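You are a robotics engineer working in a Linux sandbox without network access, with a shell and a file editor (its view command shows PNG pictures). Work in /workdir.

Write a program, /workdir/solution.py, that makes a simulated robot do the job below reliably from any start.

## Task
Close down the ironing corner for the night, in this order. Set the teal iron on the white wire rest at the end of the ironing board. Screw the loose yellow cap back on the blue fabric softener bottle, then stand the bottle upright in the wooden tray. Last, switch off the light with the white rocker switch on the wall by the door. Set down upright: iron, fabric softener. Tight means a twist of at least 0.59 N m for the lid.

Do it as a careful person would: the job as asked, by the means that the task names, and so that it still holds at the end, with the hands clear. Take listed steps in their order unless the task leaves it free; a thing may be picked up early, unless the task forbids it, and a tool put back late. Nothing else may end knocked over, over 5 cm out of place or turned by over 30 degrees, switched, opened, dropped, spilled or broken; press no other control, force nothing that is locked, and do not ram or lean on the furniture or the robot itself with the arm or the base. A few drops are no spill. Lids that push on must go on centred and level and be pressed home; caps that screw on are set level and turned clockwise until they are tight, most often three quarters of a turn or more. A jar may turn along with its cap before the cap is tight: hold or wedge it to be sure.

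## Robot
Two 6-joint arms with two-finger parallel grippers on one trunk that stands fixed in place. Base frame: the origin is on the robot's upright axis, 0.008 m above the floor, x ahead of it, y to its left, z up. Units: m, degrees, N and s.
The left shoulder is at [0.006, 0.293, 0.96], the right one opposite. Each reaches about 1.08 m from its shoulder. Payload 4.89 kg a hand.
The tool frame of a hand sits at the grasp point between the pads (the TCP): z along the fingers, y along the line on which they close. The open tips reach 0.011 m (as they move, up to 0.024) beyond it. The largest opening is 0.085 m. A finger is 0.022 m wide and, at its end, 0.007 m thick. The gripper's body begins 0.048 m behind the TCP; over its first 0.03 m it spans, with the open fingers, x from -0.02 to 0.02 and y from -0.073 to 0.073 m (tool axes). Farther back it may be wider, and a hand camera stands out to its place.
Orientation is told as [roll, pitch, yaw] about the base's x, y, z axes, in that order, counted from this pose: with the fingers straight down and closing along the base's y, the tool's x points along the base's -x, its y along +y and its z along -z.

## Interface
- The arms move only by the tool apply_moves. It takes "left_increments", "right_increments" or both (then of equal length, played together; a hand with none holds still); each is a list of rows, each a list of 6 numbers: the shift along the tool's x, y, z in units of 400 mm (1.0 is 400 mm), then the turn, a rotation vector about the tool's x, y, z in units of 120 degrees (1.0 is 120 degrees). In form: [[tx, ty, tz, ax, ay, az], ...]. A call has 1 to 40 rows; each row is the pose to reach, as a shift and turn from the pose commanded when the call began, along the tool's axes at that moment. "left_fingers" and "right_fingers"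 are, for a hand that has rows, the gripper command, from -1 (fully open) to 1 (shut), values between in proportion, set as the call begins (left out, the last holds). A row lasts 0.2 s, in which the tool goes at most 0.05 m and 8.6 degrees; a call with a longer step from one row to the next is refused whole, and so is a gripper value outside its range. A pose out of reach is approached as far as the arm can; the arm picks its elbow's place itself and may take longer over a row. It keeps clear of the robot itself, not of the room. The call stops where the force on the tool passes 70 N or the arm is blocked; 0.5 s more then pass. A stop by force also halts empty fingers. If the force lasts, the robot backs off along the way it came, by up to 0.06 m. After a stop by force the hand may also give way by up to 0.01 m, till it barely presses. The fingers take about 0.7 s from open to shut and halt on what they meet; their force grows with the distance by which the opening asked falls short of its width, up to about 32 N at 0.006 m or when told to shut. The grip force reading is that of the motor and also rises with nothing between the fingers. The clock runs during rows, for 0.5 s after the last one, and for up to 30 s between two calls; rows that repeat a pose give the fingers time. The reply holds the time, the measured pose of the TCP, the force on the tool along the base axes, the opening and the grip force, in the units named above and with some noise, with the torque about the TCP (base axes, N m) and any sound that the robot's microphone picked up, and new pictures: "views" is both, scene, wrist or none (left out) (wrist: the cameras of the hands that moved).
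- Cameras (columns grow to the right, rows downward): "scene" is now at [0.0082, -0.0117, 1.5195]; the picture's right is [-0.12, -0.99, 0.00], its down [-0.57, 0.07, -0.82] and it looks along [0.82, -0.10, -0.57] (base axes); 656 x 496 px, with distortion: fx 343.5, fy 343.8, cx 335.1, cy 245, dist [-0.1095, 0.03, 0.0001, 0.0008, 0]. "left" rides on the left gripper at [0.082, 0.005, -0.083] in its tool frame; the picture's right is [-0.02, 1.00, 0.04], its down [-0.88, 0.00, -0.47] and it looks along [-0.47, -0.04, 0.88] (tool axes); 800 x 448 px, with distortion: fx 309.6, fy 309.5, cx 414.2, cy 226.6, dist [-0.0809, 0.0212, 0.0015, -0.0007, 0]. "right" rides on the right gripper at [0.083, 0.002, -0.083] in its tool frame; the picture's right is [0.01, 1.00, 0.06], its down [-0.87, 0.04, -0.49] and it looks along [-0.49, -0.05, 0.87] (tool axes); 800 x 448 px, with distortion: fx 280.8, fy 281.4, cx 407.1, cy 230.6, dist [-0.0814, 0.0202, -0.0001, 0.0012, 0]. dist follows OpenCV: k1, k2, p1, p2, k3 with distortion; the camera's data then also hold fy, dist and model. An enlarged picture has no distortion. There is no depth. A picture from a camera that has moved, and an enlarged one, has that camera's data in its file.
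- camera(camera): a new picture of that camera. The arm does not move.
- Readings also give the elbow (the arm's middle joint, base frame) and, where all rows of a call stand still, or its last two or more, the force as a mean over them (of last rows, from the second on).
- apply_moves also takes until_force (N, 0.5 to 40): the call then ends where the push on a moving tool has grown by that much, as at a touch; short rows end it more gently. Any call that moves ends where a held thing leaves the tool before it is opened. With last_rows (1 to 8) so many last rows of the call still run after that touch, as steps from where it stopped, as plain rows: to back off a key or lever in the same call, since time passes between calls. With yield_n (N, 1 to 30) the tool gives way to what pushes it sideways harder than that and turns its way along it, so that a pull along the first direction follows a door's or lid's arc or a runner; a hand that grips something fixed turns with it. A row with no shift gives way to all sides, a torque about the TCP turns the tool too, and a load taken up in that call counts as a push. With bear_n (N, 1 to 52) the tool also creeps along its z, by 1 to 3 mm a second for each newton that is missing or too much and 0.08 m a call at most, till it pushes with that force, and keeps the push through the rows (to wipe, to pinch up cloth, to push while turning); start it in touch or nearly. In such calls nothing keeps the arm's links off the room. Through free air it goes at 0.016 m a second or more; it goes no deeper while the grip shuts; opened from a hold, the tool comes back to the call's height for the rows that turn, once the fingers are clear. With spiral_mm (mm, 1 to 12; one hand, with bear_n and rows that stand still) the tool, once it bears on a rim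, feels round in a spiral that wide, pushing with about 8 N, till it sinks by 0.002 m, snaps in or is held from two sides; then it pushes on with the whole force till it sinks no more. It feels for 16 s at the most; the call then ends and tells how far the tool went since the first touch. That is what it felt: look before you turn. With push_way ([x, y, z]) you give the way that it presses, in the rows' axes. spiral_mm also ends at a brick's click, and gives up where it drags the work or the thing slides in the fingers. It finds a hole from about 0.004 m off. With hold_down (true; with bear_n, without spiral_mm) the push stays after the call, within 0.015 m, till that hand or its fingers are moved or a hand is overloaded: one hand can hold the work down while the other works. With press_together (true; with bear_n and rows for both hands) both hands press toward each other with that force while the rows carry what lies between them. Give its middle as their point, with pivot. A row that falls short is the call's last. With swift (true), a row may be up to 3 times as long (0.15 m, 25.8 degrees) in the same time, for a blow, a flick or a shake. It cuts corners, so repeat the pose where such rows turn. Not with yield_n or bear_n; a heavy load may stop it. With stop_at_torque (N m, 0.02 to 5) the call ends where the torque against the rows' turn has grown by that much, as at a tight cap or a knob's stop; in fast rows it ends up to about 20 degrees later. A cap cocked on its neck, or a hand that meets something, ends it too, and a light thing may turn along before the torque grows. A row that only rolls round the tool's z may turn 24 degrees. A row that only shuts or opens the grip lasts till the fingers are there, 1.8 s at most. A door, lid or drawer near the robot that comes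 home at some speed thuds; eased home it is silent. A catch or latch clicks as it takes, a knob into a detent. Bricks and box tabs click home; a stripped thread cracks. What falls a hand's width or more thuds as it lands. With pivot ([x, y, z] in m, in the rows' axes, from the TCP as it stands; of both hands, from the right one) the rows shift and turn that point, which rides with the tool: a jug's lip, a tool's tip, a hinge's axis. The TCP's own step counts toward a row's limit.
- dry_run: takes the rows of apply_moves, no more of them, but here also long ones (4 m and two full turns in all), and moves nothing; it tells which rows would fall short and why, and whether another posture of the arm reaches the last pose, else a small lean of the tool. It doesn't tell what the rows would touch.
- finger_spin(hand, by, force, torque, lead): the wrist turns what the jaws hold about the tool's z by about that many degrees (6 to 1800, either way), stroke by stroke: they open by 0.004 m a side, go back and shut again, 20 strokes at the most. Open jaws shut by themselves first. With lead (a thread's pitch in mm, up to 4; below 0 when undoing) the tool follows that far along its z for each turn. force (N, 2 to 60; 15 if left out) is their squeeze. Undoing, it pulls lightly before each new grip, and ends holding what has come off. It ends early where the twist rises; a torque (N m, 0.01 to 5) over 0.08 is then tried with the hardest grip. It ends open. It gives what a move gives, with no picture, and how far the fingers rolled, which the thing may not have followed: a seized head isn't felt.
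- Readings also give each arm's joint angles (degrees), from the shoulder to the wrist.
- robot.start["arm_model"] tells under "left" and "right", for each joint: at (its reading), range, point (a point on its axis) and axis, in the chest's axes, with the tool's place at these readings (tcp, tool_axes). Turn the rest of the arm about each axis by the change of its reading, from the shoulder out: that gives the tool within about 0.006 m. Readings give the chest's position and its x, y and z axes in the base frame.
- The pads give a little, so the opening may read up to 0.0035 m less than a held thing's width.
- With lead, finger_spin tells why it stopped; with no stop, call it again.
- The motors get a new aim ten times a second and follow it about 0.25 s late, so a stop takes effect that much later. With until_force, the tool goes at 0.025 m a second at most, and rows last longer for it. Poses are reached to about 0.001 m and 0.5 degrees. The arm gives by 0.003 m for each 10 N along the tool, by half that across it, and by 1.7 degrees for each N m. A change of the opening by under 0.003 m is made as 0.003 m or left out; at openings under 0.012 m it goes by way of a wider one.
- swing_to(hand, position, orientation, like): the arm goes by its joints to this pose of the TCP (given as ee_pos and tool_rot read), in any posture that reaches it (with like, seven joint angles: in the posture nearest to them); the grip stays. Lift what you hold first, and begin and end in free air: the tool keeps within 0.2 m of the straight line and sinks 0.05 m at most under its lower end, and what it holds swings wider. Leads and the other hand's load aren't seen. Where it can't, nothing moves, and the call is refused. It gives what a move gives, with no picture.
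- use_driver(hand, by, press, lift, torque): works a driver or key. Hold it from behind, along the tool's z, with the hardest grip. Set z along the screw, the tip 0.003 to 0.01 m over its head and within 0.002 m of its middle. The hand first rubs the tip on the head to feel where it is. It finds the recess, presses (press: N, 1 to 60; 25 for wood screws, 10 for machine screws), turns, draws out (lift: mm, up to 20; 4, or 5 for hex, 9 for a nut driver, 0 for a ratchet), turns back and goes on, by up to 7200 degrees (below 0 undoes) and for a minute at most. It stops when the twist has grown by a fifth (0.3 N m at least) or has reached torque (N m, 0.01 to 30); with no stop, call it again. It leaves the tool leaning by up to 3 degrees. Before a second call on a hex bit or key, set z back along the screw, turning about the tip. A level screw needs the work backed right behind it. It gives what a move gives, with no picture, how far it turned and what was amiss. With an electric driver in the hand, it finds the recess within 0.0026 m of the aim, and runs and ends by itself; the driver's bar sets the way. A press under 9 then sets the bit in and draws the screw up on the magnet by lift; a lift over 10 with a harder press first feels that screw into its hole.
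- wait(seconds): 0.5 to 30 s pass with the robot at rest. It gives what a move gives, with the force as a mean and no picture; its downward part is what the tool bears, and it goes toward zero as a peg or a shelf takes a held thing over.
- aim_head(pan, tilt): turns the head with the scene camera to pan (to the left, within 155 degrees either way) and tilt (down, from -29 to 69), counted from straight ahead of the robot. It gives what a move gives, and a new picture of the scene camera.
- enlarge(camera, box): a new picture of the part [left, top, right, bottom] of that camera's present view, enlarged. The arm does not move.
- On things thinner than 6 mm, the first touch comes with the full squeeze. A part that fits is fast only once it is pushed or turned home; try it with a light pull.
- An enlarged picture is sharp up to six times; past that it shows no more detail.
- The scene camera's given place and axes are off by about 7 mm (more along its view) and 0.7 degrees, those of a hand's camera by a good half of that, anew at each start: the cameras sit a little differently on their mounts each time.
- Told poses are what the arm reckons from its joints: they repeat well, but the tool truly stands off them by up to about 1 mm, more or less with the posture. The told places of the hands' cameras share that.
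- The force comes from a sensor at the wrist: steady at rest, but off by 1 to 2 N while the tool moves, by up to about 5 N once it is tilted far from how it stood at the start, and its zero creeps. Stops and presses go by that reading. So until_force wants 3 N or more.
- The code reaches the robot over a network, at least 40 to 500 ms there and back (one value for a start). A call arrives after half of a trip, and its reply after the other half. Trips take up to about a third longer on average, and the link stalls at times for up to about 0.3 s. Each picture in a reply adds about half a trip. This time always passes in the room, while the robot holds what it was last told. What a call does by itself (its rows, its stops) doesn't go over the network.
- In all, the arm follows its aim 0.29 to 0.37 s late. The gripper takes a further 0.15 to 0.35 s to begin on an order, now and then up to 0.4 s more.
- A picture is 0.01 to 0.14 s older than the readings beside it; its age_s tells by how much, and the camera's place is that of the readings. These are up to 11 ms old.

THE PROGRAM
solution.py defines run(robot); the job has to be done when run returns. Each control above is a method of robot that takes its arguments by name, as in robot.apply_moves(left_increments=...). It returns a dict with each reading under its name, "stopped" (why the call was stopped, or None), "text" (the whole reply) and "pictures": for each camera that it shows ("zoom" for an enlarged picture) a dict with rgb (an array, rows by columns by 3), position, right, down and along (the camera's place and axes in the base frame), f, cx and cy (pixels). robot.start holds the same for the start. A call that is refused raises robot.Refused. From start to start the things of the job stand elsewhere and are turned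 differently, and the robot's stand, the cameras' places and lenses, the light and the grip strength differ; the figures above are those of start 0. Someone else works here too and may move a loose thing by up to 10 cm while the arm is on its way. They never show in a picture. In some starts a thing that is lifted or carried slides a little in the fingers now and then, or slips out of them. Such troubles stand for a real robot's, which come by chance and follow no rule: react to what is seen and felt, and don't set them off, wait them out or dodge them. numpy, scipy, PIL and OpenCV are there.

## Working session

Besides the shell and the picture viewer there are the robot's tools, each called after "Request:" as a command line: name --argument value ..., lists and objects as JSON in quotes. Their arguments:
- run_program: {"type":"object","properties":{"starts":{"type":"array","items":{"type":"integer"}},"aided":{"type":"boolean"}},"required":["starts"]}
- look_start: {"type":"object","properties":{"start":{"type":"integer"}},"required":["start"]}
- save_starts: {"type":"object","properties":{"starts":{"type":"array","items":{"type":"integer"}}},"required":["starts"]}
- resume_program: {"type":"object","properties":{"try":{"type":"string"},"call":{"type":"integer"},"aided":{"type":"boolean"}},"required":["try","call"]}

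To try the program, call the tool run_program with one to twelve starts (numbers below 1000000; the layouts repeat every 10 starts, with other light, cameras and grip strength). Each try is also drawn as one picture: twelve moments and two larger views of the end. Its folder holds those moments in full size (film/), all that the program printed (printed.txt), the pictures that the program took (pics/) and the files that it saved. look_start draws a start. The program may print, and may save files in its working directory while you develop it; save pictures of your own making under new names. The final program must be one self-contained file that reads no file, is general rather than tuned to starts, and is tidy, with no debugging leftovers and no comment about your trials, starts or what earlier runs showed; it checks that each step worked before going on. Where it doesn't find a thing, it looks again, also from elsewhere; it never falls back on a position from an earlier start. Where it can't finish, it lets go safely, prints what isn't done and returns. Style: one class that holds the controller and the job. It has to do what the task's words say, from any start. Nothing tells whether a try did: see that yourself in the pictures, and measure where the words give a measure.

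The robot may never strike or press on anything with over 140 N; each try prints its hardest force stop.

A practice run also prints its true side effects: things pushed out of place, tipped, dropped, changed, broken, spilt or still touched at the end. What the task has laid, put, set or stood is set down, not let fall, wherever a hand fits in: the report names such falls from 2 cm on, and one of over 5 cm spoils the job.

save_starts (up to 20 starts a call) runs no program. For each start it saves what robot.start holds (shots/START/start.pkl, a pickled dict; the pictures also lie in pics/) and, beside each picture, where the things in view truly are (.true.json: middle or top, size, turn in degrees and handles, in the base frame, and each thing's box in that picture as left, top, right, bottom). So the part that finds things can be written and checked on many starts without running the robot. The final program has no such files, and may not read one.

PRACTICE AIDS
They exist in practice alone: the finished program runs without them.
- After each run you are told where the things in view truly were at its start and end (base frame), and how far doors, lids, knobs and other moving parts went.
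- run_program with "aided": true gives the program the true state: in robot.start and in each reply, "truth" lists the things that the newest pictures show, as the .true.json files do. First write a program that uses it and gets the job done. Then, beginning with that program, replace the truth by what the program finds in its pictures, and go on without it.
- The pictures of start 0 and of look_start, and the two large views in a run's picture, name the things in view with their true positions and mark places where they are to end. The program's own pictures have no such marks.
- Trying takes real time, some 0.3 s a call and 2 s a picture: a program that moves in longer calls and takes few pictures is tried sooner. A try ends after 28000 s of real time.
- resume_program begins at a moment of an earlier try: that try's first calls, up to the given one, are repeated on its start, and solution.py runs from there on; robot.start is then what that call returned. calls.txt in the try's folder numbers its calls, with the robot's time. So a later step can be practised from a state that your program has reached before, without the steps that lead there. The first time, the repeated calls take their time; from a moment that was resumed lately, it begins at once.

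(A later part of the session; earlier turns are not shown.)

Request:
run_program --starts '[50,51,52,53,54,55,56,57,58,59,32,37]' --aided true

```text
start 50: the program ran to its end; ended at 764 s after 352 calls; force stops 0; side effects: none; picture: runs/023_start50/film.png
truly, at the start (base frame, m): iron middle [0.698, -0.072, 0.947], turned -40.0 degrees; ironing board iron rest top [0.532, -0.136, 0.853], turned 46.0 degrees; fabric softener middle [0.863, 0.174, 1.003], turned 129.0 degrees; guest amenity tray top [0.949, 0.38, 0.878], turned -80.0 degrees; laundry light switch middle [0.615, -0.386, 1.193], turned to 12.0 degrees (shut -12.0, open 12.0)
truly, at the end (base frame, m): iron middle [0.522, -0.14, 0.929], turned -45.0 degrees; fabric softener middle [0.952, 0.381, 1.009], turned 100.0 degrees; guest amenity tray top [0.949, 0.38, 0.878], turned -80.0 degrees; laundry light switch middle [0.615, -0.386, 1.192], turned to -12.0 degrees (shut -12.0, open 12.0)
truly, parts that move: laundry light switch turns from -12 (shut) to 12 (open) degrees: 12 at the start, -12 to 12 on the way, -12 at the end; iron heat dial turns from 0 (shut) to 270 (open) degrees: 0 at the start, 0 to 0 on the way, 0 at the end; laundry door knob turns from 0 (shut) to 50 (open) degrees: -0 at the start, -0 to -0 on the way, -0 at the end
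Trying to screw the cap on the bottle: the bottle no longer hangs in the fingers.
Trying to screw the cap on the bottle: the bottle no longer hangs in the fingers.
Trying to screw the cap on the bottle: the left arm stopped (stopped in row 12 (left hand): the force on the tool changed by as much as was asked; the commanded pose now lies on the row's line, as far along as the tool got).
Trying to stand the bottle in the tray: the bottle slipped out of the fingers.
Trying to stand the bottle in the tray: the bottle slipped out of the fingers.
The ironing corner is closed down.
cpu 42 calls 352 pictures 118

start 51: the program ran to its end; ended at 478 s after 260 calls; force stops 0; side effects: none; picture: runs/023_start51/film.png
truly, at the start (base frame, m): iron middle [0.498, 0.057, 0.959], turned 125.0 degrees; ironing board iron rest top [0.457, -0.053, 0.864], turned 50.0 degrees; fabric softener middle [0.747, 0.155, 1.015], turned -140.0 degrees; guest amenity tray top [0.871, 0.388, 0.889], turned -87.0 degrees; laundry light switch middle [0.654, -0.28, 1.205], turned to 12.0 degrees (shut -12.0, open 12.0); iron heat dial middle [0.489, 0.069, 0.962], turned to 0.0 degrees (shut 0.0, open 270.0)
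truly, at the end (base frame, m): iron middle [0.451, -0.057, 0.941], turned 140.0 degrees; fabric softener middle [0.873, 0.388, 1.02], turned -90.0 degrees; guest amenity tray top [0.871, 0.388, 0.889], turned -87.0 degrees; laundry light switch middle [0.654, -0.28, 1.204], turned to -12.0 degrees (shut -12.0, open 12.0)
truly, parts that move: laundry light switch turns from -12 (shut) to 12 (open) degrees: 12 at the start, -12 to 12 on the way, -12 at the end; iron heat dial turns from 0 (shut) to 270 (open) degrees: 0 at the start, 0 to 0 on the way, 0 at the end; laundry door knob turns from 0 (shut) to 50 (open) degrees: -0 at the start, -0 to -0 on the way, -0 at the end
Trying to set the iron on the wire rest: the iron no longer hangs in the fingers.
Trying to set the iron on the wire rest: the iron no longer hangs in the fingers.
The ironing corner is closed down.
cpu 27 calls 260 pictures 86

start 52: the program ran to its end; ended at 431 s after 238 calls; force stops 0; side effects: none; picture: runs/023_start52/film.png
truly, at the start (base frame, m): iron middle [0.524, 0.119, 0.955], turned -57.0 degrees; ironing board iron rest top [0.461, -0.038, 0.861], turned 48.0 degrees; fabric softener middle [0.707, 0.156, 1.011], turned -75.0 degrees; guest amenity tray top [0.842, 0.442, 0.886], turned -18.0 degrees; laundry light switch middle [0.663, -0.382, 1.201], turned to 12.0 degrees (shut -12.0, open 12.0)
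truly, at the end (base frame, m): iron middle [0.454, -0.042, 0.937], turned -42.0 degrees; fabric softener middle [0.837, 0.441, 1.018], turned -19.0 degrees; guest amenity tray top [0.843, 0.441, 0.886], turned -19.0 degrees; laundry light switch middle [0.663, -0.382, 1.2], turned to -12.0 degrees (shut -12.0, open 12.0)
truly, parts that move: laundry light switch turns from -12 (shut) to 12 (open) degrees: 12 at the start, -12 to 12 on the way, -12 at the end; iron heat dial turns from 0 (shut) to 270 (open) degrees: 0 at the start, 0 to 0 on the way, 0 at the end; laundry door knob turns from 0 (shut) to 50 (open) degrees: -0 at the start, -0 to -0 on the way, -0 at the end
Trying to set the iron on the wire rest: the iron no longer hangs in the fingers.
The ironing corner is closed down.
cpu 26 calls 238 pictures 78

start 53: the program ran to its end; ended at 396 s after 211 calls; force stops 0; side effects: none; picture: runs/023_start53/film.png
truly, at the start (base frame, m): iron middle [0.539, -0.089, 0.96], turned 134.0 degrees; ironing board iron rest top [0.453, -0.193, 0.866], turned 39.0 degrees; fabric softener middle [0.719, 0.009, 1.016], turned -138.0 degrees; guest amenity tray top [0.859, 0.22, 0.891], turned -55.0 degrees; laundry light switch middle [0.585, -0.469, 1.206], turned to 12.0 degrees (shut -12.0, open 12.0)
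truly, at the end (base frame, m): iron middle [0.445, -0.198, 0.942], turned 128.0 degrees; fabric softener middle [0.853, 0.219, 1.022], turned -57.0 degrees; guest amenity tray top [0.859, 0.22, 0.891], turned -55.0 degrees; laundry light switch middle [0.585, -0.469, 1.205], turned to -12.0 degrees (shut -12.0, open 12.0)
truly, parts that move: laundry light switch turns from -12 (shut) to 12 (open) degrees: 12 at the start, -12 to 12 on the way, -12 at the end; iron heat dial turns from 0 (shut) to 270 (open) degrees: 0 at the start, 0 to 0 on the way, 0 at the end; laundry door knob turns from 0 (shut) to 50 (open) degrees: -0 at the start, -0 to -0 on the way, -0 at the end
The ironing corner is closed down.
cpu 24 calls 211 pictures 70

start 54: the program ran to its end; ended at 433 s after 213 calls; force stops 0; side effects: none; picture: runs/023_start54/film.png
truly, at the start (base frame, m): iron middle [0.754, 0.028, 0.947], turned -146.0 degrees; ironing board iron rest top [0.541, -0.058, 0.853], turned 50.0 degrees; fabric softener middle [0.761, 0.4, 1.003], turned 7.0 degrees; guest amenity tray top [0.946, 0.3, 0.878], turned 58.0 degrees; laundry light switch middle [0.655, -0.387, 1.193], turned to 12.0 degrees (shut -12.0, open 12.0)
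truly, at the end (base frame, m): iron middle [0.535, -0.065, 0.929], turned 140.0 degrees; fabric softener middle [0.953, 0.296, 1.009], turned 62.0 degrees; guest amenity tray top [0.946, 0.3, 0.878], turned 58.0 degrees; laundry light switch middle [0.655, -0.387, 1.192], turned to -12.0 degrees (shut -12.0, open 12.0)
truly, parts that move: laundry light switch turns from -12 (shut) to 12 (open) degrees: 12 at the start, -12 to 12 on the way, -12 at the end; iron heat dial turns from 0 (shut) to 270 (open) degrees: 0 at the start, 0 to 0 on the way, 0 at the end; laundry door knob turns from 0 (shut) to 50 (open) degrees: -0 at the start, -0 to -0 on the way, -0 at the end
The ironing corner is closed down.
cpu 24 calls 213 pictures 70

start 55: the program ran to its end; ended at 446 s after 211 calls; force stops 0; side effects: none; picture: runs/023_start55/film.png
truly, at the start (base frame, m): iron middle [0.583, -0.01, 0.95], turned -36.0 degrees; ironing board iron rest top [0.482, -0.126, 0.856], turned 43.0 degrees; fabric softener middle [0.799, -0.041, 1.006], turned 38.0 degrees; guest amenity tray top [0.961, 0.38, 0.881], turned -21.0 degrees; laundry light switch middle [0.667, -0.36, 1.196], turned to 12.0 degrees (shut -12.0, open 12.0)
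truly, at the end (base frame, m): iron middle [0.473, -0.129, 0.932], turned -47.0 degrees; fabric softener middle [0.963, 0.378, 1.012], turned 9.0 degrees; laundry light switch middle [0.667, -0.36, 1.195], turned to -12.0 degrees (shut -12.0, open 12.0)
truly, parts that move: laundry light switch turns from -12 (shut) to 12 (open) degrees: 12 at the start, -12 to 12 on the way, -12 at the end; iron heat dial turns from 0 (shut) to 270 (open) degrees: 0 at the start, 0 to 0 on the way, 0 at the end; laundry door knob turns from 0 (shut) to 50 (open) degrees: -0 at the start, -0 to -0 on the way, -0 at the end
The ironing corner is closed down.
cpu 25 calls 211 pictures 70

start 56: the program ran to its end; ended at 484 s after 247 calls; force stops 0; side effects: none; picture: runs/023_start56/film.png
truly, at the start (base frame, m): iron middle [0.613, -0.069, 0.964], turned -37.0 degrees; ironing board iron rest top [0.484, -0.181, 0.87], turned 39.0 degrees; fabric softener middle [0.738, 0.008, 1.02], turned -16.0 degrees; guest amenity tray top [0.863, 0.212, 0.894], turned -111.0 degrees; laundry light switch middle [0.644, -0.435, 1.21], turned to 12.0 degrees (shut -12.0, open 12.0)
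truly, at the end (base frame, m): iron middle [0.476, -0.184, 0.946], turned -51.0 degrees; fabric softener middle [0.86, 0.212, 1.026], turned 70.0 degrees; guest amenity tray top [0.863, 0.212, 0.894], turned -111.0 degrees; laundry light switch middle [0.644, -0.435, 1.209], turned to -12.0 degrees (shut -12.0, open 12.0)
truly, parts that move: laundry light switch turns from -12 (shut) to 12 (open) degrees: 12 at the start, -12 to 12 on the way, -12 at the end; iron heat dial turns from 0 (shut) to 270 (open) degrees: 0 at the start, 0 to 0 on the way, 0 at the end; laundry door knob turns from 0 (shut) to 50 (open) degrees: -0 at the start, -0 to -0 on the way, -0 at the end
Trying to find the things: the switch isn't to be seen.
The ironing corner is closed down.
cpu 43 calls 247 pictures 83

start 57: the program ran to its end; ended at 390 s after 218 calls; force stops 0; side effects: none; picture: runs/023_start57/film.png
truly, at the start (base frame, m): iron middle [0.695, 0.196, 0.957], turned -41.0 degrees; ironing board iron rest top [0.576, 0.057, 0.863], turned 51.0 degrees; fabric softener middle [0.805, 0.251, 1.013], turned 130.0 degrees; guest amenity tray top [1.007, 0.489, 0.888], turned -130.0 degrees; laundry light switch middle [0.671, -0.297, 1.203], turned to 12.0 degrees (shut -12.0, open 12.0)
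truly, at the end (base frame, m): iron middle [0.568, 0.052, 0.939], turned -39.0 degrees; fabric softener middle [0.985, 0.463, 1.019], turned 51.0 degrees; laundry light switch middle [0.671, -0.297, 1.202], turned to -12.0 degrees (shut -12.0, open 12.0)
truly, parts that move: laundry light switch turns from -12 (shut) to 12 (open) degrees: 12 at the start, -12 to 12 on the way, -12 at the end; iron heat dial turns from 0 (shut) to 270 (open) degrees: 0 at the start, 0 to 0 on the way, 0 at the end; laundry door knob turns from 0 (shut) to 50 (open) degrees: -0 at the start, -0 to -0 on the way, -0 at the end
The ironing corner is closed down.
cpu 22 calls 218 pictures 73

start 58: the program ran to its end; ended at 469 s after 239 calls; force stops 0; side effects: none; picture: runs/023_start58/film.png
truly, at the start (base frame, m): iron middle [0.612, 0.003, 0.955], turned 93.0 degrees; ironing board iron rest top [0.459, -0.072, 0.86], turned 41.0 degrees; fabric softener middle [0.818, 0.186, 1.011], turned -32.0 degrees; guest amenity tray top [0.963, 0.447, 0.885], turned -150.0 degrees; laundry light switch middle [0.583, -0.402, 1.201], turned to 12.0 degrees (shut -12.0, open 12.0)
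truly, at the end (base frame, m): iron middle [0.453, -0.075, 0.937], turned 131.0 degrees; fabric softener middle [0.963, 0.447, 1.017], turned -115.0 degrees; guest amenity tray top [0.963, 0.447, 0.885], turned -150.0 degrees; laundry light switch middle [0.583, -0.402, 1.2], turned to -12.0 degrees (shut -12.0, open 12.0)
truly, parts that move: laundry light switch turns from -12 (shut) to 12 (open) degrees: 12 at the start, -12 to 12 on the way, -12 at the end; iron heat dial turns from 0 (shut) to 270 (open) degrees: 0 at the start, 0 to 0 on the way, 0 at the end; laundry door knob turns from 0 (shut) to 50 (open) degrees: -0 at the start, -0 to -0 on the way, -0 at the end
Trying to screw the cap on the bottle: the left arm stopped (stopped in row 9 (left hand): the force on the tool changed by as much as was asked; the commanded pose now lies on the row's line, as far along as the tool got).
The ironing corner is closed down.
cpu 33 calls 239 pictures 79

start 59: the program ran to its end; ended at 515 s after 269 calls; force stops 0; side effects: none; picture: runs/023_start59/film.png
truly, at the start (base frame, m): iron middle [0.579, -0.009, 0.96], turned -61.0 degrees; ironing board iron rest top [0.432, -0.124, 0.865], turned 40.0 degrees; fabric softener middle [0.719, 0.032, 1.015], turned -34.0 degrees; guest amenity tray top [0.943, 0.169, 0.89], turned 144.0 degrees; laundry light switch middle [0.59, -0.38, 1.205], turned to 12.0 degrees (shut -12.0, open 12.0)
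truly, at the end (base frame, m): iron middle [0.425, -0.127, 0.941], turned -50.0 degrees; fabric softener middle [0.946, 0.169, 1.022], turned 115.0 degrees; guest amenity tray top [0.943, 0.169, 0.89], turned 144.0 degrees; laundry light switch middle [0.59, -0.38, 1.204], turned to -12.0 degrees (shut -12.0, open 12.0)
truly, parts that move: laundry light switch turns from -12 (shut) to 12 (open) degrees: 12 at the start, -12 to 12 on the way, -12 at the end; iron heat dial turns from 0 (shut) to 270 (open) degrees: 0 at the start, 0 to 0 on the way, 0 at the end; laundry door knob turns from 0 (shut) to 50 (open) degrees: -0 at the start, -0 to -0 on the way, -0 at the end
Trying to set the iron on the wire rest: the right arm stopped (stopped in row 6 (right hand): the force on the tool changed by as much as was asked; the commanded pose now lies on the row's line, as far along as the tool got).
Trying to set the iron on the wire rest: the right arm stopped (stopped in row 3 (right hand): the force on the tool changed by as much as was asked; the commanded pose now lies on the row's line, as far along as the tool got).
The ironing corner is closed down.
cpu 27 calls 269 pictures 86

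start 32: the program ran to its end; ended at 500 s after 279 calls; force stops 0; side effects: none; picture: runs/023_start32/film.png
truly, at the start (base frame, m): iron middle [0.524, 0.119, 0.955], turned -57.0 degrees; ironing board iron rest top [0.461, -0.038, 0.861], turned 48.0 degrees; fabric softener middle [0.707, 0.156, 1.011], turned -75.0 degrees; guest amenity tray top [0.842, 0.442, 0.886], turned -18.0 degrees; laundry light switch middle [0.663, -0.382, 1.201], turned to 12.0 degrees (shut -12.0, open 12.0); iron heat dial middle [0.532, 0.107, 0.959], turned to 0.0 degrees (shut 0.0, open 270.0)
truly, at the end (base frame, m): iron middle [0.453, -0.043, 0.937], turned -42.0 degrees; fabric softener middle [0.841, 0.44, 1.018], turned -18.0 degrees; guest amenity tray top [0.842, 0.442, 0.886], turned -18.0 degrees; laundry light switch middle [0.663, -0.382, 1.2], turned to -12.0 degrees (shut -12.0, open 12.0)
truly, parts that move: laundry light switch turns from -12 (shut) to 12 (open) degrees: 12 at the start, -12 to 12 on the way, -12 at the end; iron heat dial turns from 0 (shut) to 270 (open) degrees: 0 at the start, 0 to 0 on the way, 0 at the end; laundry door knob turns from 0 (shut) to 50 (open) degrees: -0 at the start, -0 to -0 on the way, -0 at the end
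Trying to screw the cap on the bottle: the left arm stopped (stopped in row 9 (left hand): the force on the tool changed by as much as was asked; the commanded pose now lies on the row's line, as far along as the tool got).
The ironing corner is closed down.
cpu 31 calls 279 pictures 96

start 37: the program ran to its end; ended at 485 s after 237 calls; force stops 0; side effects: none; picture: runs/023_start37/film.png
truly, at the start (base frame, m): iron middle [0.695, 0.196, 0.957], turned -41.0 degrees; ironing board iron rest top [0.576, 0.057, 0.863], turned 51.0 degrees; fabric softener middle [0.805, 0.251, 1.013], turned 130.0 degrees; guest amenity tray top [1.007, 0.489, 0.888], turned -130.0 degrees; laundry light switch middle [0.671, -0.297, 1.203], turned to 12.0 degrees (shut -12.0, open 12.0)
truly, at the end (base frame, m): iron middle [0.57, 0.054, 0.939], turned -39.0 degrees; fabric softener middle [0.974, 0.459, 1.019], turned 52.0 degrees; laundry light switch middle [0.671, -0.297, 1.202], turned to -12.0 degrees (shut -12.0, open 12.0)
truly, parts that move: laundry light switch turns from -12 (shut) to 12 (open) degrees: 12 at the start, -12 to 12 on the way, -12 at the end; iron heat dial turns from 0 (shut) to 270 (open) degrees: 0 at the start, 0 to 0 on the way, 0 at the end; laundry door knob turns from 0 (shut) to 50 (open) degrees: -0 at the start, -0 to -0 on the way, -0 at the end
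Trying to screw the cap on the bottle: the bottle no longer hangs in the fingers.
The ironing corner is closed down.
cpu 26 calls 237 pictures 79
```

```bash
cd /workdir; for s in 50 51 52; do echo "=== $s"; grep -n -B7 -A7 "^Trying" runs/023_start$s/debug.txt | grep -v '^[0-9]*-      #[0-9]' | cut -c1-175; done
```

```text
=== 50
33-   # 82 179.5 left {'until_force': 6} [0.8609, 0.1744, 1.1206] F [0.2, 0.5, 0.3] w 0.0851  
35-   # 86 185.2 left {'left_fingers': 1.0} [0.8611, 0.1734, 1.121] F [0.6, -0.4, 0.2] w 0.0426  
36- > lift ['left'] call 86
37-      TRUE fabric softener [0.862, 0.175, 1.003] -> [0.715, -0.002, 1.005] yaw 128.0 77.0 tilt 8
38-   # 89 199.5 left {'until_force': 5} [0.6977, 0.001, 1.1397] F [3.3, 2.1, -0.6] w 0.0433  
39:Trying to screw the cap on the bottle: the bottle no longer hangs in the fingers.
40- > set_down ['left'] call 89
41-   # 90 201.2 left {'until_force': 4} [0.6977, 0.0007, 1.1397] F [3.1, 1.5, 0.1] w 0.0433 stopped in row 4 (left hand): the force on the tool changed by as much as was aske
42-      TRUE fabric softener [0.715, -0.002, 1.005] -> [0.734, -0.006, 1.003] yaw 77.0 77.0 tilt 0
43-   # 92 205.0 left {'left_fingers': -1.0} [0.697, 0.0003, 1.1396] F [0.7, 0.5, -0.1] w 0.0851  
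45- > close_bottle [] call 96
--
51-   # 105 234.6 left {'until_force': 6} [0.7153, -0.0111, 1.1719] F [0.0, 0.2, 0.3] w 0.0851  
53-   # 109 241.6 left {'until_force': 6} [0.7337, -0.0054, 1.1204] F [0.3, 0.4, 0.4] w 0.0851  
55-   # 113 247.3 left {'left_fingers': 1.0} [0.7335, -0.0055, 1.1209] F [0.3, -0.9, 0.1] w 0.0426  
56- > lift ['left'] call 113
57:Trying to screw the cap on the bottle: the bottle no longer hangs in the fingers.
58- > set_down ['left'] call 115
59-   # 116 252.3 left {'until_force': 4} [0.7334, -0.0043, 1.14] F [-0.1, 0.4, 0.5] w 0.0426 stopped in row 4 (left hand): the force on the tool changed by as much as was ask
60-   # 118 255.8 left {'left_fingers': -1.0} [0.7335, -0.0051, 1.14] F [0.0, -0.5, 0.5] w 0.0851  
62- > close_bottle [] call 122
--
70-   # 135 292.8 left {'until_force': 6} [0.7325, -0.0023, 1.1201] F [0.1, 0.5, 0.5] w 0.0851  
72-   # 139 298.8 left {'left_fingers': 1.0} [0.7323, -0.0031, 1.1209] F [0.8, -0.6, 0.8] w 0.0429  
73- > lift ['left'] call 139
74-      TRUE fabric softener [0.733, -0.003, 1.003] -> [0.734, -0.002, 1.023] yaw 77.0 77.0 tilt 0
75-      TRUE fabric softener [0.734, -0.002, 1.023] -> [0.575, 0.044, 1.017] yaw 77.0 41.0 tilt 1
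76-   # 142 310.0 left {'until_force': 5} [0.5761, 0.0441, 1.1403] F [0.6, 0.3, -8.3] w 0.0426 stopped in row 12 (left hand): the force on the tool changed by as much as was a
77:Trying to screw the cap on the bottle: the left arm stopped (stopped in row 12 (left hand): the force on the tool changed by as much as was asked; the commanded pose now li
78- > set_down ['left'] call 143
79-      TRUE fabric softener [0.575, 0.044, 1.016] -> [0.575, 0.043, 1.004] yaw 41.0 41.0 tilt 1
80-   # 144 313.9 left {'until_force': 9.9} [0.5756, 0.043, 1.127] F [1.0, -0.1, -5.5] w 0.0426 stopped in row 8 (left hand): the force on the tool changed by as much as was a
81-   # 146 317.5 left {'left_fingers': -1.0} [0.5755, 0.0435, 1.1268] F [1.1, 0.3, 0.6] w 0.0851  
83- > close_bottle [] call 150
--
142-   # 258 565.2 left {'left_fingers': 1.0} [0.5439, 0.0562, 1.1204] F [0.8, 0.0, 0.3] w 0.0498  
143- > lift ['left'] call 258
144-      TRUE fabric softener [0.545, 0.055, 1.003] -> [0.546, 0.055, 1.023] yaw 28.0 28.0 tilt 0
145-      TRUE fabric softener [0.546, 0.055, 1.023] -> [0.546, 0.055, 1.05] yaw 28.0 28.0 tilt 0
146-   # 261 570.8 left {'until_force': 5} [0.5442, 0.0556, 1.167] F [1.5, 0.1, -8.2] w 0.0498  
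147-      TRUE fabric softener [0.546, 0.055, 1.05] -> [0.615, 0.11, 1.003] yaw 28.0 40.0 tilt 0
148-   # 262 575.9 left {'until_force': 5} [0.6115, 0.1102, 1.1684] F [1.3, 0.0, 1.0] w 0.0498 stopped in row 10 (left hand): the force on the tool changed by as much as was a
149:Trying to stand the bottle in the tray: the bottle slipped out of the fingers.
150-   # 264 579.8 left {'left_fingers': -1.0} [0.6118, 0.1102, 1.1683] F [1.4, 0.1, 0.9] w 0.0851  
152- > stow_bottle [] call 268
155- > take ['bottle'] call 270
156-      plan bottle left grasp [-96.   0. 140.] goal [0.661 0.062 0.006] 55 1.4s
--
164-      TRUE fabric softener [0.615, 0.11, 1.003] -> [0.615, 0.109, 1.023] yaw 40.0 40.0 tilt 0
165-      TRUE fabric softener [0.615, 0.109, 1.023] -> [0.615, 0.109, 1.05] yaw 39.0 39.0 tilt 0
166-   # 288 624.0 left {'until_force': 5} [0.6136, 0.1105, 1.1675] F [1.6, 0.4, -8.6] w 0.0486  
167-      TRUE fabric softener [0.615, 0.109, 1.05] -> [0.783, 0.245, 1.05] yaw 39.0 70.0 tilt 0
168-   # 289 633.9 left {'until_force': 5} [0.7812, 0.2447, 1.1678] F [0.6, 0.3, -8.1] w 0.0486  
169-      TRUE fabric softener [0.783, 0.245, 1.05] -> [0.827, 0.279, 1.003] yaw 70.0 77.0 tilt 0
170-   # 290 637.4 left {'until_force': 5} [0.8234, 0.2788, 1.1685] F [0.6, 0.1, 1.1] w 0.0486 stopped in row 4 (left hand): the force on the tool changed by as much as was as
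171:Trying to stand the bottle in the tray: the bottle slipped out of the fingers.
172-   # 292 641.5 left {'left_fingers': -1.0} [0.8233, 0.2788, 1.168] F [0.5, -0.2, 1.0] w 0.0851  
174- > stow_bottle [] call 296
176- > side_views ['left', 'tray'] call 297
=== 51
9-   # 45 91.3 left {'until_force': 6} [0.4915, 0.0651, 1.0638] F [-0.2, 0.5, 0.2] w 0.085  
11-   # 49 97.0 left {'until_force': 6} [0.491, 0.0649, 1.0095] F [0.1, 0.1, 0.1] w 0.085  
13-   # 53 100.9 left {'left_fingers': 1.0} [0.4914, 0.0653, 1.0095] F [2.0, 1.5, 1.4] w 0.0289  
14- > lift ['left'] call 53
15:Trying to set the iron on the wire rest: the iron no longer hangs in the fingers.
16- > set_down ['left'] call 55
17-      TRUE iron [0.498, 0.057, 0.959] -> [0.499, 0.06, 0.961] yaw 125.0 125.0 tilt 3
18-   # 56 105.2 left {'until_force': 4} [0.4914, 0.0659, 1.0356] F [0.3, 1.5, -5.6] w 0.0296 stopped in row 3 (left hand): the force on the tool changed by as much as was ask
19-      TRUE iron [0.499, 0.059, 0.961] -> [0.501, 0.062, 0.959] yaw 125.0 125.0 tilt 0
20-   # 58 108.9 left {'left_fingers': -1.0} [0.491, 0.0656, 1.0354] F [-0.3, 0.0, -0.3] w 0.085  
22- > rest_iron [] call 62
--
29-   # 74 134.8 left {'until_force': 6} [0.4954, 0.0694, 1.009] F [-0.4, 0.4, 0.0] w 0.085  
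31-   # 78 138.9 left {'left_fingers': 1.0} [0.4953, 0.0693, 1.009] F [-1.1, 0.0, 1.3] w 0.0293  
32- > lift ['left'] call 78
33-      TRUE iron [0.501, 0.062, 0.959] -> [0.501, 0.062, 0.979] yaw 125.0 126.0 tilt 0
34-      TRUE iron [0.501, 0.062, 0.979] -> [0.488, 0.029, 0.959] yaw 126.0 129.0 tilt 0
35-   # 81 144.1 left {'until_force': 5} [0.4814, 0.0382, 1.0292] F [-2.2, -1.8, 1.1] w 0.0308 stopped in row 4 (left hand): the force on the tool changed by as much as was as
36:Trying to set the iron on the wire rest: the iron no longer hangs in the fingers.
37- > set_down ['left'] call 82
38-   # 83 146.6 left {'until_force': 4} [0.481, 0.0379, 1.0289] F [-1.5, -0.4, 0.1] w 0.0296 stopped in row 4 (left hand): the force on the tool changed by as much as was ask
39-   # 85 150.3 left {'left_fingers': -1.0} [0.4811, 0.0379, 1.0289] F [-0.4, 0.3, 0.1] w 0.085  
41- > rest_iron [] call 89
43- > take ['iron'] call 90
=== 52
11-   # 49 91.9 left {'until_force': 6} [0.5301, 0.1099, 1.0048] F [0.1, 0.0, 0.5] w 0.0853  
13-   # 53 95.5 left {'left_fingers': 1.0} [0.5302, 0.1101, 1.005] F [1.0, 0.9, 0.5] w 0.0292  
14- > lift ['left'] call 53
15-      TRUE iron [0.524, 0.119, 0.955] -> [0.524, 0.119, 0.975] yaw -57.0 -57.0 tilt 0
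16-      TRUE iron [0.524, 0.119, 0.975] -> [0.508, 0.086, 0.955] yaw -57.0 -55.0 tilt 0
17-   # 56 100.4 left {'until_force': 5} [0.5156, 0.0766, 1.0274] F [-2.8, -2.9, 2.2] w 0.0316 stopped in row 5 (left hand): the force on the tool changed by as much as was as
18:Trying to set the iron on the wire rest: the iron no longer hangs in the fingers.
19- > set_down ['left'] call 57
20-   # 58 102.8 left {'until_force': 4} [0.5155, 0.0764, 1.0273] F [-0.9, -2.6, -3.8] w 0.0297 stopped in row 3 (left hand): the force on the tool changed by as much as was a
21-   # 60 106.7 left {'left_fingers': -1.0} [0.5158, 0.0772, 1.0274] F [0.0, -0.1, -0.1] w 0.0853  
23- > rest_iron [] call 64
25- > take ['iron'] call 65
```

```bash
cd /workdir; for s in 58 59 32 37; do echo "=== $s"; grep -n -B7 -A5 "^Trying" runs/023_start$s/debug.txt | grep -v '^[0-9]*-      #[0-9]' | cut -c1-175; done; grep -c MOVED runs/023_*/debug.txt
```

```text
=== 58
33-   # 82 152.9 left {'until_force': 6} [0.8172, 0.1863, 1.129] F [-0.3, -1.8, -1.6] w 0.0851  
35-   # 86 157.0 left {'left_fingers': 1.0} [0.8173, 0.1867, 1.1292] F [0.0, -3.3, -1.5] w 0.0423  
36- > lift ['left'] call 86
37-      TRUE fabric softener [0.818, 0.186, 1.011] -> [0.818, 0.187, 1.031] yaw -32.0 -32.0 tilt 0
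38-      TRUE fabric softener [0.818, 0.187, 1.031] -> [0.756, 0.108, 1.027] yaw -32.0 -66.0 tilt 0
39-   # 89 164.7 left {'until_force': 5} [0.7558, 0.1072, 1.1483] F [-0.4, -2.0, -10.0] w 0.0423 stopped in row 9 (left hand): the force on the tool changed by as much as was 
40:Trying to screw the cap on the bottle: the left arm stopped (stopped in row 9 (left hand): the force on the tool changed by as much as was asked; the commanded pose now lie
41- > set_down ['left'] call 90
42-      TRUE fabric softener [0.756, 0.108, 1.028] -> [0.756, 0.108, 1.011] yaw -66.0 -66.0 tilt 0
43-   # 91 168.2 left {'until_force': 9.2} [0.756, 0.1074, 1.1319] F [0.7, -2.2, -7.6] w 0.0423 stopped in row 8 (left hand): the force on the tool changed by as much as was a
44-   # 93 171.1 left {'left_fingers': -1.0} [0.7554, 0.1073, 1.1318] F [0.3, -1.6, -1.7] w 0.0851  
=== 59
11-   # 49 97.9 right {'until_force': 6} [0.5844, -0.0194, 1.0096] F [-0.3, -0.1, 0.7] w 0.0851  
13-   # 53 102.1 right {'right_fingers': 1.0} [0.5848, -0.0192, 1.0098] F [2.0, 1.3, 0.7] w 0.0291  
14- > lift ['right'] call 53
15-      TRUE iron [0.579, -0.009, 0.96] -> [0.579, -0.01, 0.98] yaw -61.0 -61.0 tilt 0
16-      TRUE iron [0.579, -0.01, 0.979] -> [0.525, -0.05, 0.975] yaw -61.0 -58.0 tilt 0
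17-   # 56 108.5 right {'until_force': 5} [0.5317, -0.0599, 1.0301] F [0.0, -0.2, -12.1] w 0.0291 stopped in row 6 (right hand): the force on the tool changed by as much as wa
18:Trying to set the iron on the wire rest: the right arm stopped (stopped in row 6 (right hand): the force on the tool changed by as much as was asked; the commanded pose now
19- > set_down ['right'] call 57
20-      TRUE iron [0.525, -0.05, 0.975] -> [0.525, -0.05, 0.96] yaw -58.0 -58.0 tilt 0
21-   # 58 112.0 right {'until_force': 14.100000000000001} [0.5316, -0.0597, 1.0148] F [-0.1, -0.1, -11.5] w 0.0291 stopped in row 8 (right hand): the force on the tool change
22-   # 60 115.2 right {'right_fingers': -1.0} [0.532, -0.0595, 1.0147] F [0.0, -0.3, -0.1] w 0.0851  
--
31-   # 77 144.8 right {'until_force': 6} [0.5304, -0.0586, 1.0087] F [0.0, -0.3, 0.1] w 0.0851  
33-   # 81 148.8 right {'right_fingers': 1.0} [0.5305, -0.0585, 1.0087] F [1.5, 1.0, -0.1] w 0.0291  
34- > lift ['right'] call 81
35-      TRUE iron [0.525, -0.051, 0.96] -> [0.524, -0.051, 0.98] yaw -58.0 -58.0 tilt 0
36-      TRUE iron [0.525, -0.051, 0.98] -> [0.52, -0.054, 0.973] yaw -58.0 -57.0 tilt 1
37-   # 84 152.8 right {'until_force': 5} [0.5264, -0.0622, 1.0292] F [-0.3, -0.2, -12.4] w 0.0291 stopped in row 3 (right hand): the force on the tool changed by as much as w
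38:Trying to set the iron on the wire rest: the right arm stopped (stopped in row 3 (right hand): the force on the tool changed by as much as was asked; the commanded pose now
39- > set_down ['right'] call 85
40-      TRUE iron [0.52, -0.054, 0.973] -> [0.521, -0.054, 0.96] yaw -57.0 -57.0 tilt 0
41-   # 86 156.3 right {'until_force': 13.4} [0.5264, -0.0617, 1.0163] F [-1.1, 0.6, -10.5] w 0.0291 stopped in row 8 (right hand): the force on the tool changed by as much as
42-   # 88 159.5 right {'right_fingers': -1.0} [0.5262, -0.0615, 1.016] F [0.1, -0.2, 0.5] w 0.0851  
43-      TRUE iron [0.52, -0.054, 0.96] -> [0.595, -0.054, 0.96] yaw -57.0 -57.0 tilt 0
=== 32
39-   # 95 167.8 left {'until_force': 6} [0.7054, 0.1562, 1.1304] F [0.1, -0.5, 0.8] w 0.0853  
41-   # 99 172.2 left {'left_fingers': 1.0} [0.7054, 0.1556, 1.131] F [0.1, -1.1, 0.9] w 0.0407  
42- > lift ['left'] call 99
43-      TRUE fabric softener [0.707, 0.156, 1.011] -> [0.707, 0.157, 1.031] yaw -75.0 -75.0 tilt 0
44-      TRUE fabric softener [0.707, 0.157, 1.031] -> [0.764, 0.253, 1.027] yaw -75.0 -101.0 tilt 0
45-   # 102 180.3 left {'until_force': 5} [0.762, 0.2532, 1.1497] F [0.7, -0.3, -8.1] w 0.0407 stopped in row 9 (left hand): the force on the tool changed by as much as was as
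46:Trying to screw the cap on the bottle: the left arm stopped (stopped in row 9 (left hand): the force on the tool changed by as much as was asked; the commanded pose now lie
47- > set_down ['left'] call 103
48-      TRUE fabric softener [0.763, 0.253, 1.027] -> [0.764, 0.252, 1.011] yaw -101.0 -101.0 tilt 0
49-   # 104 183.8 left {'until_force': 9.9} [0.7624, 0.2529, 1.1343] F [-0.2, -0.5, -4.8] w 0.0407 stopped in row 8 (left hand): the force on the tool changed by as much as wa
50-   # 106 186.8 left {'left_fingers': -1.0} [0.7623, 0.253, 1.1342] F [-0.5, -0.4, 0.5] w 0.0853  
=== 37
33-   # 82 164.0 left {'until_force': 6} [0.8042, 0.2514, 1.1304] F [-0.7, -0.1, -1.1] w 0.0851  
35-   # 86 169.1 left {'left_fingers': 1.0} [0.8042, 0.2505, 1.1307] F [-0.6, -0.9, -0.8] w 0.0422  
36- > lift ['left'] call 86
37-      TRUE fabric softener [0.805, 0.251, 1.013] -> [0.805, 0.252, 1.032] yaw 130.0 130.0 tilt 0
38-      TRUE fabric softener [0.805, 0.252, 1.033] -> [0.793, 0.251, 1.013] yaw 130.0 126.0 tilt 0
39-   # 89 173.7 left {'until_force': 5} [0.7936, 0.2513, 1.1509] F [-2.4, 2.0, 0.6] w 0.0439 stopped in row 3 (left hand): the force on the tool changed by as much as was ask
40:Trying to screw the cap on the bottle: the bottle no longer hangs in the fingers.
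41- > set_down ['left'] call 90
42-   # 91 176.6 left {'until_force': 4} [0.7932, 0.2513, 1.1509] F [-0.9, 1.2, 0.7] w 0.0422 stopped in row 4 (left hand): the force on the tool changed by as much as was ask
43-   # 93 179.8 left {'left_fingers': -1.0} [0.794, 0.251, 1.1509] F [-1.5, 0.4, 0.0] w 0.0851  
45- > close_bottle [] call 97
runs/023_start32/debug.txt:3
runs/023_start37/debug.txt:0
runs/023_start50/debug.txt:1
runs/023_start51/debug.txt:0
runs/023_start52/debug.txt:0
runs/023_start53/debug.txt:0
runs/023_start54/debug.txt:0
runs/023_start55/debug.txt:0
runs/023_start56/debug.txt:0
runs/023_start57/debug.txt:1
runs/023_start58/debug.txt:0
runs/023_start59/debug.txt:1
```

```bash
cd /workdir && wc -l parts/*.py && cat parts/0_head.py parts/1_geometry.py parts/2_arm.py
```

```text
   19 parts/0_head.py
  108 parts/1_geometry.py
   62 parts/2_arm.py
  124 parts/3_camera.py
  162 parts/4_things.py
   57 parts/5_fixtures.py
  675 parts/6_job.py
 1207 total
import itertools

import cv2
import numpy as np
from numpy.linalg import inv, norm
from scipy import ndimage
from scipy.optimize import least_squares, minimize
from scipy.spatial.distance import cdist
from scipy.spatial.transform import Rotation

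UP = np.array([0.0, 0.0, 1.0])
CIRCLE = np.array([[np.cos(angle), np.sin(angle), 0] for angle in np.arange(32) * np.pi / 16])
MOUNT_SPREAD = {"left": (0.003, 0.4), "right": (0.003, 0.4), "scene": (0.005, 0.7)}

HANDS = ("left", "right")
ARM_ROOT = np.array([0.06, -0.42, 0.96])
UPPER_ARM, FOREARM, ARM_OFFSET, WRIST_LINK, HAND_LENGTH = 0.425, 0.392, 0.134, 0.1, 0.242
JOINT_RANGE = np.array([[-100, -40, 14, -55, 22, -168], [110, 100, 150, 260, 141, 168]])
FULL_OPENING = 0.0853


# ---------------------------------------------------------------- poses (4 x 4 matrices)

def pose(position=(0, 0, 0), heading=0.0, lean=0.0, nod=0.0):
    """Pose (or stack of poses) at a position, turned about its own z, x and y in turn (degrees)."""
    angles = np.stack(np.broadcast_arrays(heading, lean, nod, np.asarray(position)[..., 0])[:3], axis=-1)
    matrix = np.tile(np.eye(4), angles.shape[:-1] + (1, 1))
    matrix[..., :3, :3] = Rotation.from_euler("ZXY", angles, degrees=True).as_matrix()
    matrix[..., :3, 3] = position
    return matrix


def twist(vector):
    """Pose from a shift and a rotation vector (radians)."""
    matrix = pose(vector[:3])
    matrix[:3, :3] = cv2.Rodrigues(np.array(vector[3:6], float))[0]
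    return matrix


def hand_pose(position, heading=0.0, pitch=90.0, lean=0.0):
    """Tool pose with the fingers pitch degrees below the level, toward the heading.

    The camera is on the side away from the heading; lean tilts the hand sideways.
    """
    return pose(position, heading, lean, pitch + 90)


def shifted(poses, shift):
    moved = np.array(poses)
    moved[..., :3, 3] += shift
    return moved


def apply(poses, points):
    """Points of a frame (or of a stack of frames), seen from outside it."""
    turned = np.asarray(points, float) @ np.swapaxes(poses[..., :3, :3], -1, -2)
    return turned + (poses[..., None, :3, 3] if np.ndim(points) > 1 else poses[..., :3, 3])


def dot(first, second):
    return np.sum(first * second, axis=-1)


def unit(vectors):
    return vectors / np.maximum(norm(vectors, axis=-1, keepdims=True), 1e-12)


def yaw_of(matrix):
    return np.degrees(np.arctan2(matrix[1, 0], matrix[0, 0]))


def tilt_of(matrix):
    return np.degrees(np.arccos(np.clip(matrix[2, 2], -1, 1)))


def gap(first, second):
    """Distance (m) and angle (degrees) between two poses."""
    cosine = (np.sum(first[:3, :3] * second[:3, :3]) - 1) / 2
    return norm(first[:3, 3] - second[:3, 3]), np.degrees(np.arccos(np.clip(cosine, -1, 1)))


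def backed(tools, distance):
    """Tool poses drawn back along the fingers."""
    return tools @ pose(-distance * UP)


def softened(misses, scale):
    """Misses whose squares grow only slowly beyond the scale, so that strays don't count."""
    return np.sign(misses) * scale * np.sqrt(np.log1p((misses / scale) ** 2))


def box_distance(points, low, high):
    """Signed distance from a box that is square to the axes."""
    outside = np.maximum(np.subtract(low, points), np.subtract(points, high))
    outside = np.ascontiguousarray(np.moveaxis(outside, -1, 0))
    return norm(np.maximum(outside, 0), axis=0) + np.minimum(outside.max(axis=0), 0)


def inset(points, frame, low, high):
    """How far points lie inside a box of a level frame, seen from above."""
    return -box_distance(apply(inv(frame), points)[..., :2], low[:2], high[:2])


def body_distance(points, body):
    """Roughly the signed distance from the convex hull of a body's points."""
    ways = np.mgrid[-2:3, -2:3, -1:2].reshape(3, -1).T
    normals = unit(ways[ways.any(axis=1)] / np.sqrt(np.ptp(body, axis=0))).astype(np.float32)
    reach = (body @ normals.T).max(axis=0).astype(np.float32)
    distance = box_distance(points, body.min(axis=0), body.max(axis=0))
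    near = distance < 0.12
    distance[near] = np.maximum(distance[near], (points[near].astype(np.float32) @ normals.T - reach).max(axis=1))
    return distance


def tightness(clearance):
    """Cost of passing an obstacle with this much room."""
    return 10 * np.maximum(1 - clearance / 0.05, 0) ** 3 + BLOCKED * (clearance < 0.002)


def combinations(*choices):
    """One array for each choice, together running through all of their combinations."""
    return np.array(list(itertools.product(*choices)), float).T


def pose_grid(xs, ys, headings):
    x, y, heading = combinations(xs, ys, headings)
    return pose(np.column_stack([x, y, 0 * x]), heading)


# ---------------------------------------------------------------- the arms

def arm_posture(hand, tools):
    """For a stack of tool poses: the joint angles (degrees) and the corners of the arm's centre line."""
    mirror = np.array([1, -1 if hand == "left" else 1, 1])
    across, along, tcp = (tools[:, :3, column] * mirror for column in (0, 2, 3))
    wrist = tcp - HAND_LENGTH * along - ARM_ROOT
    swing = np.arctan2(wrist[:, 1], wrist[:, 0]) - np.arcsin(np.minimum(ARM_OFFSET / norm(wrist[:, :2], axis=1), 1))
    ahead = np.column_stack([np.cos(swing), np.sin(swing), 0 * swing])
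    side = np.cross(UP, ahead)
    link = unit(np.cross(along, side))
    end = wrist - WRIST_LINK * link - ARM_OFFSET * side
    bend = np.arccos(np.clip((dot(end, end) - UPPER_ARM ** 2 - FOREARM ** 2) / (2 * UPPER_ARM * FOREARM), -1, 1))
    lift = np.arctan2(dot(end, ahead), end[:, 2]) - np.arctan2(np.sin(bend), UPPER_ARM / FOREARM + np.cos(bend))
    elbow = UPPER_ARM * (np.sin(lift)[:, None] * ahead + np.cos(lift)[:, None] * UP)
    joints = [swing, lift, bend, lift + bend + np.arctan2(link[:, 2], dot(link, ahead)),
              np.arccos(np.clip(dot(along, side), -1, 1)),
              np.arctan2(dot(np.cross(across, link), along), -dot(across, link))]
    corners = [0 * side, ARM_OFFSET * side, elbow + ARM_OFFSET * side, elbow, end, end + ARM_OFFSET * side, wrist]
    return np.degrees(np.column_stack(joints)), (np.stack(corners, axis=1) + ARM_ROOT) * mirror


def wrist_roll(hand, tools):
    return arm_posture(hand, tools.reshape(-1, 4, 4))[0][:, 5].reshape(tools.shape[:-2])


def partner(hand):
    return HANDS[hand == "left"]


def link_balls(corners):
    """Centres and radii of balls that wrap an arm's joints and its two long links."""
    links = [corners[:, first] * (1 - share) + corners[:, first + 1] * share
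             for first in (1, 3) for share in (0.2, 0.4, 0.6, 0.8)]
    return np.concatenate([corners, np.stack(links, axis=1)], axis=1), np.repeat([0.075, 0.062, 0.05], [4, 3, 8])


def hand_balls(opening):
    """Centres (tool frame) and radii of balls that wrap the fingers, the gripper and its camera."""
    half, tip = opening / 2, 0.024 - 0.013 * (opening / FULL_OPENING) ** 2
    finger = np.array([[0, half + 0.003, tip - 0.01, 0.01], [0, half + 0.006, tip - 0.028, 0.012],
                       [0, half + 0.012, tip - 0.045, 0.016], [0, 0.03 + 0.55 * half, -0.06, 0.021]])
    body = [[-0.045, 0, -0.095, 0.028], [0.09, 0, -0.1, 0.035],
            [0, 0, -0.09, 0.042], [0, 0, -0.135, 0.042], [0, 0, -0.18, 0.045]]
    balls = np.concatenate([finger, finger * [1, -1, 1, 1], body])
    return balls[:, :3], balls[:, 3]


def leg(hand, start, end, step):
    """Tool poses along a straight move that starts and ends softly and turns within the wrist's range."""
    ends = np.array([start, end])
    angles = Rotation.from_matrix(ends[:, :3, :3]).as_euler("ZXY", degrees=True)
    swing = arm_posture(hand, ends)[0][:, 0] * (-1 if hand == "left" else 1)
    middle = np.column_stack([swing, [0, 0], [180, 180]])
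    values = np.column_stack([ends[:, :3, 3], (angles - middle + 180) % 360 + middle - 180])
    change = values[1] - values[0]
    count = int(max(norm(change[:3]) / step, np.hypot(abs(change[3]) + abs(change[5]), change[4]) / 5.5)) + 2
    shares = np.arange(1, count + 1)[:, None] / count
    values = values[0] + change * shares ** 2 * (3 - 2 * shares)
    return pose(values[:, :3], *values[:, 3:].T)
```

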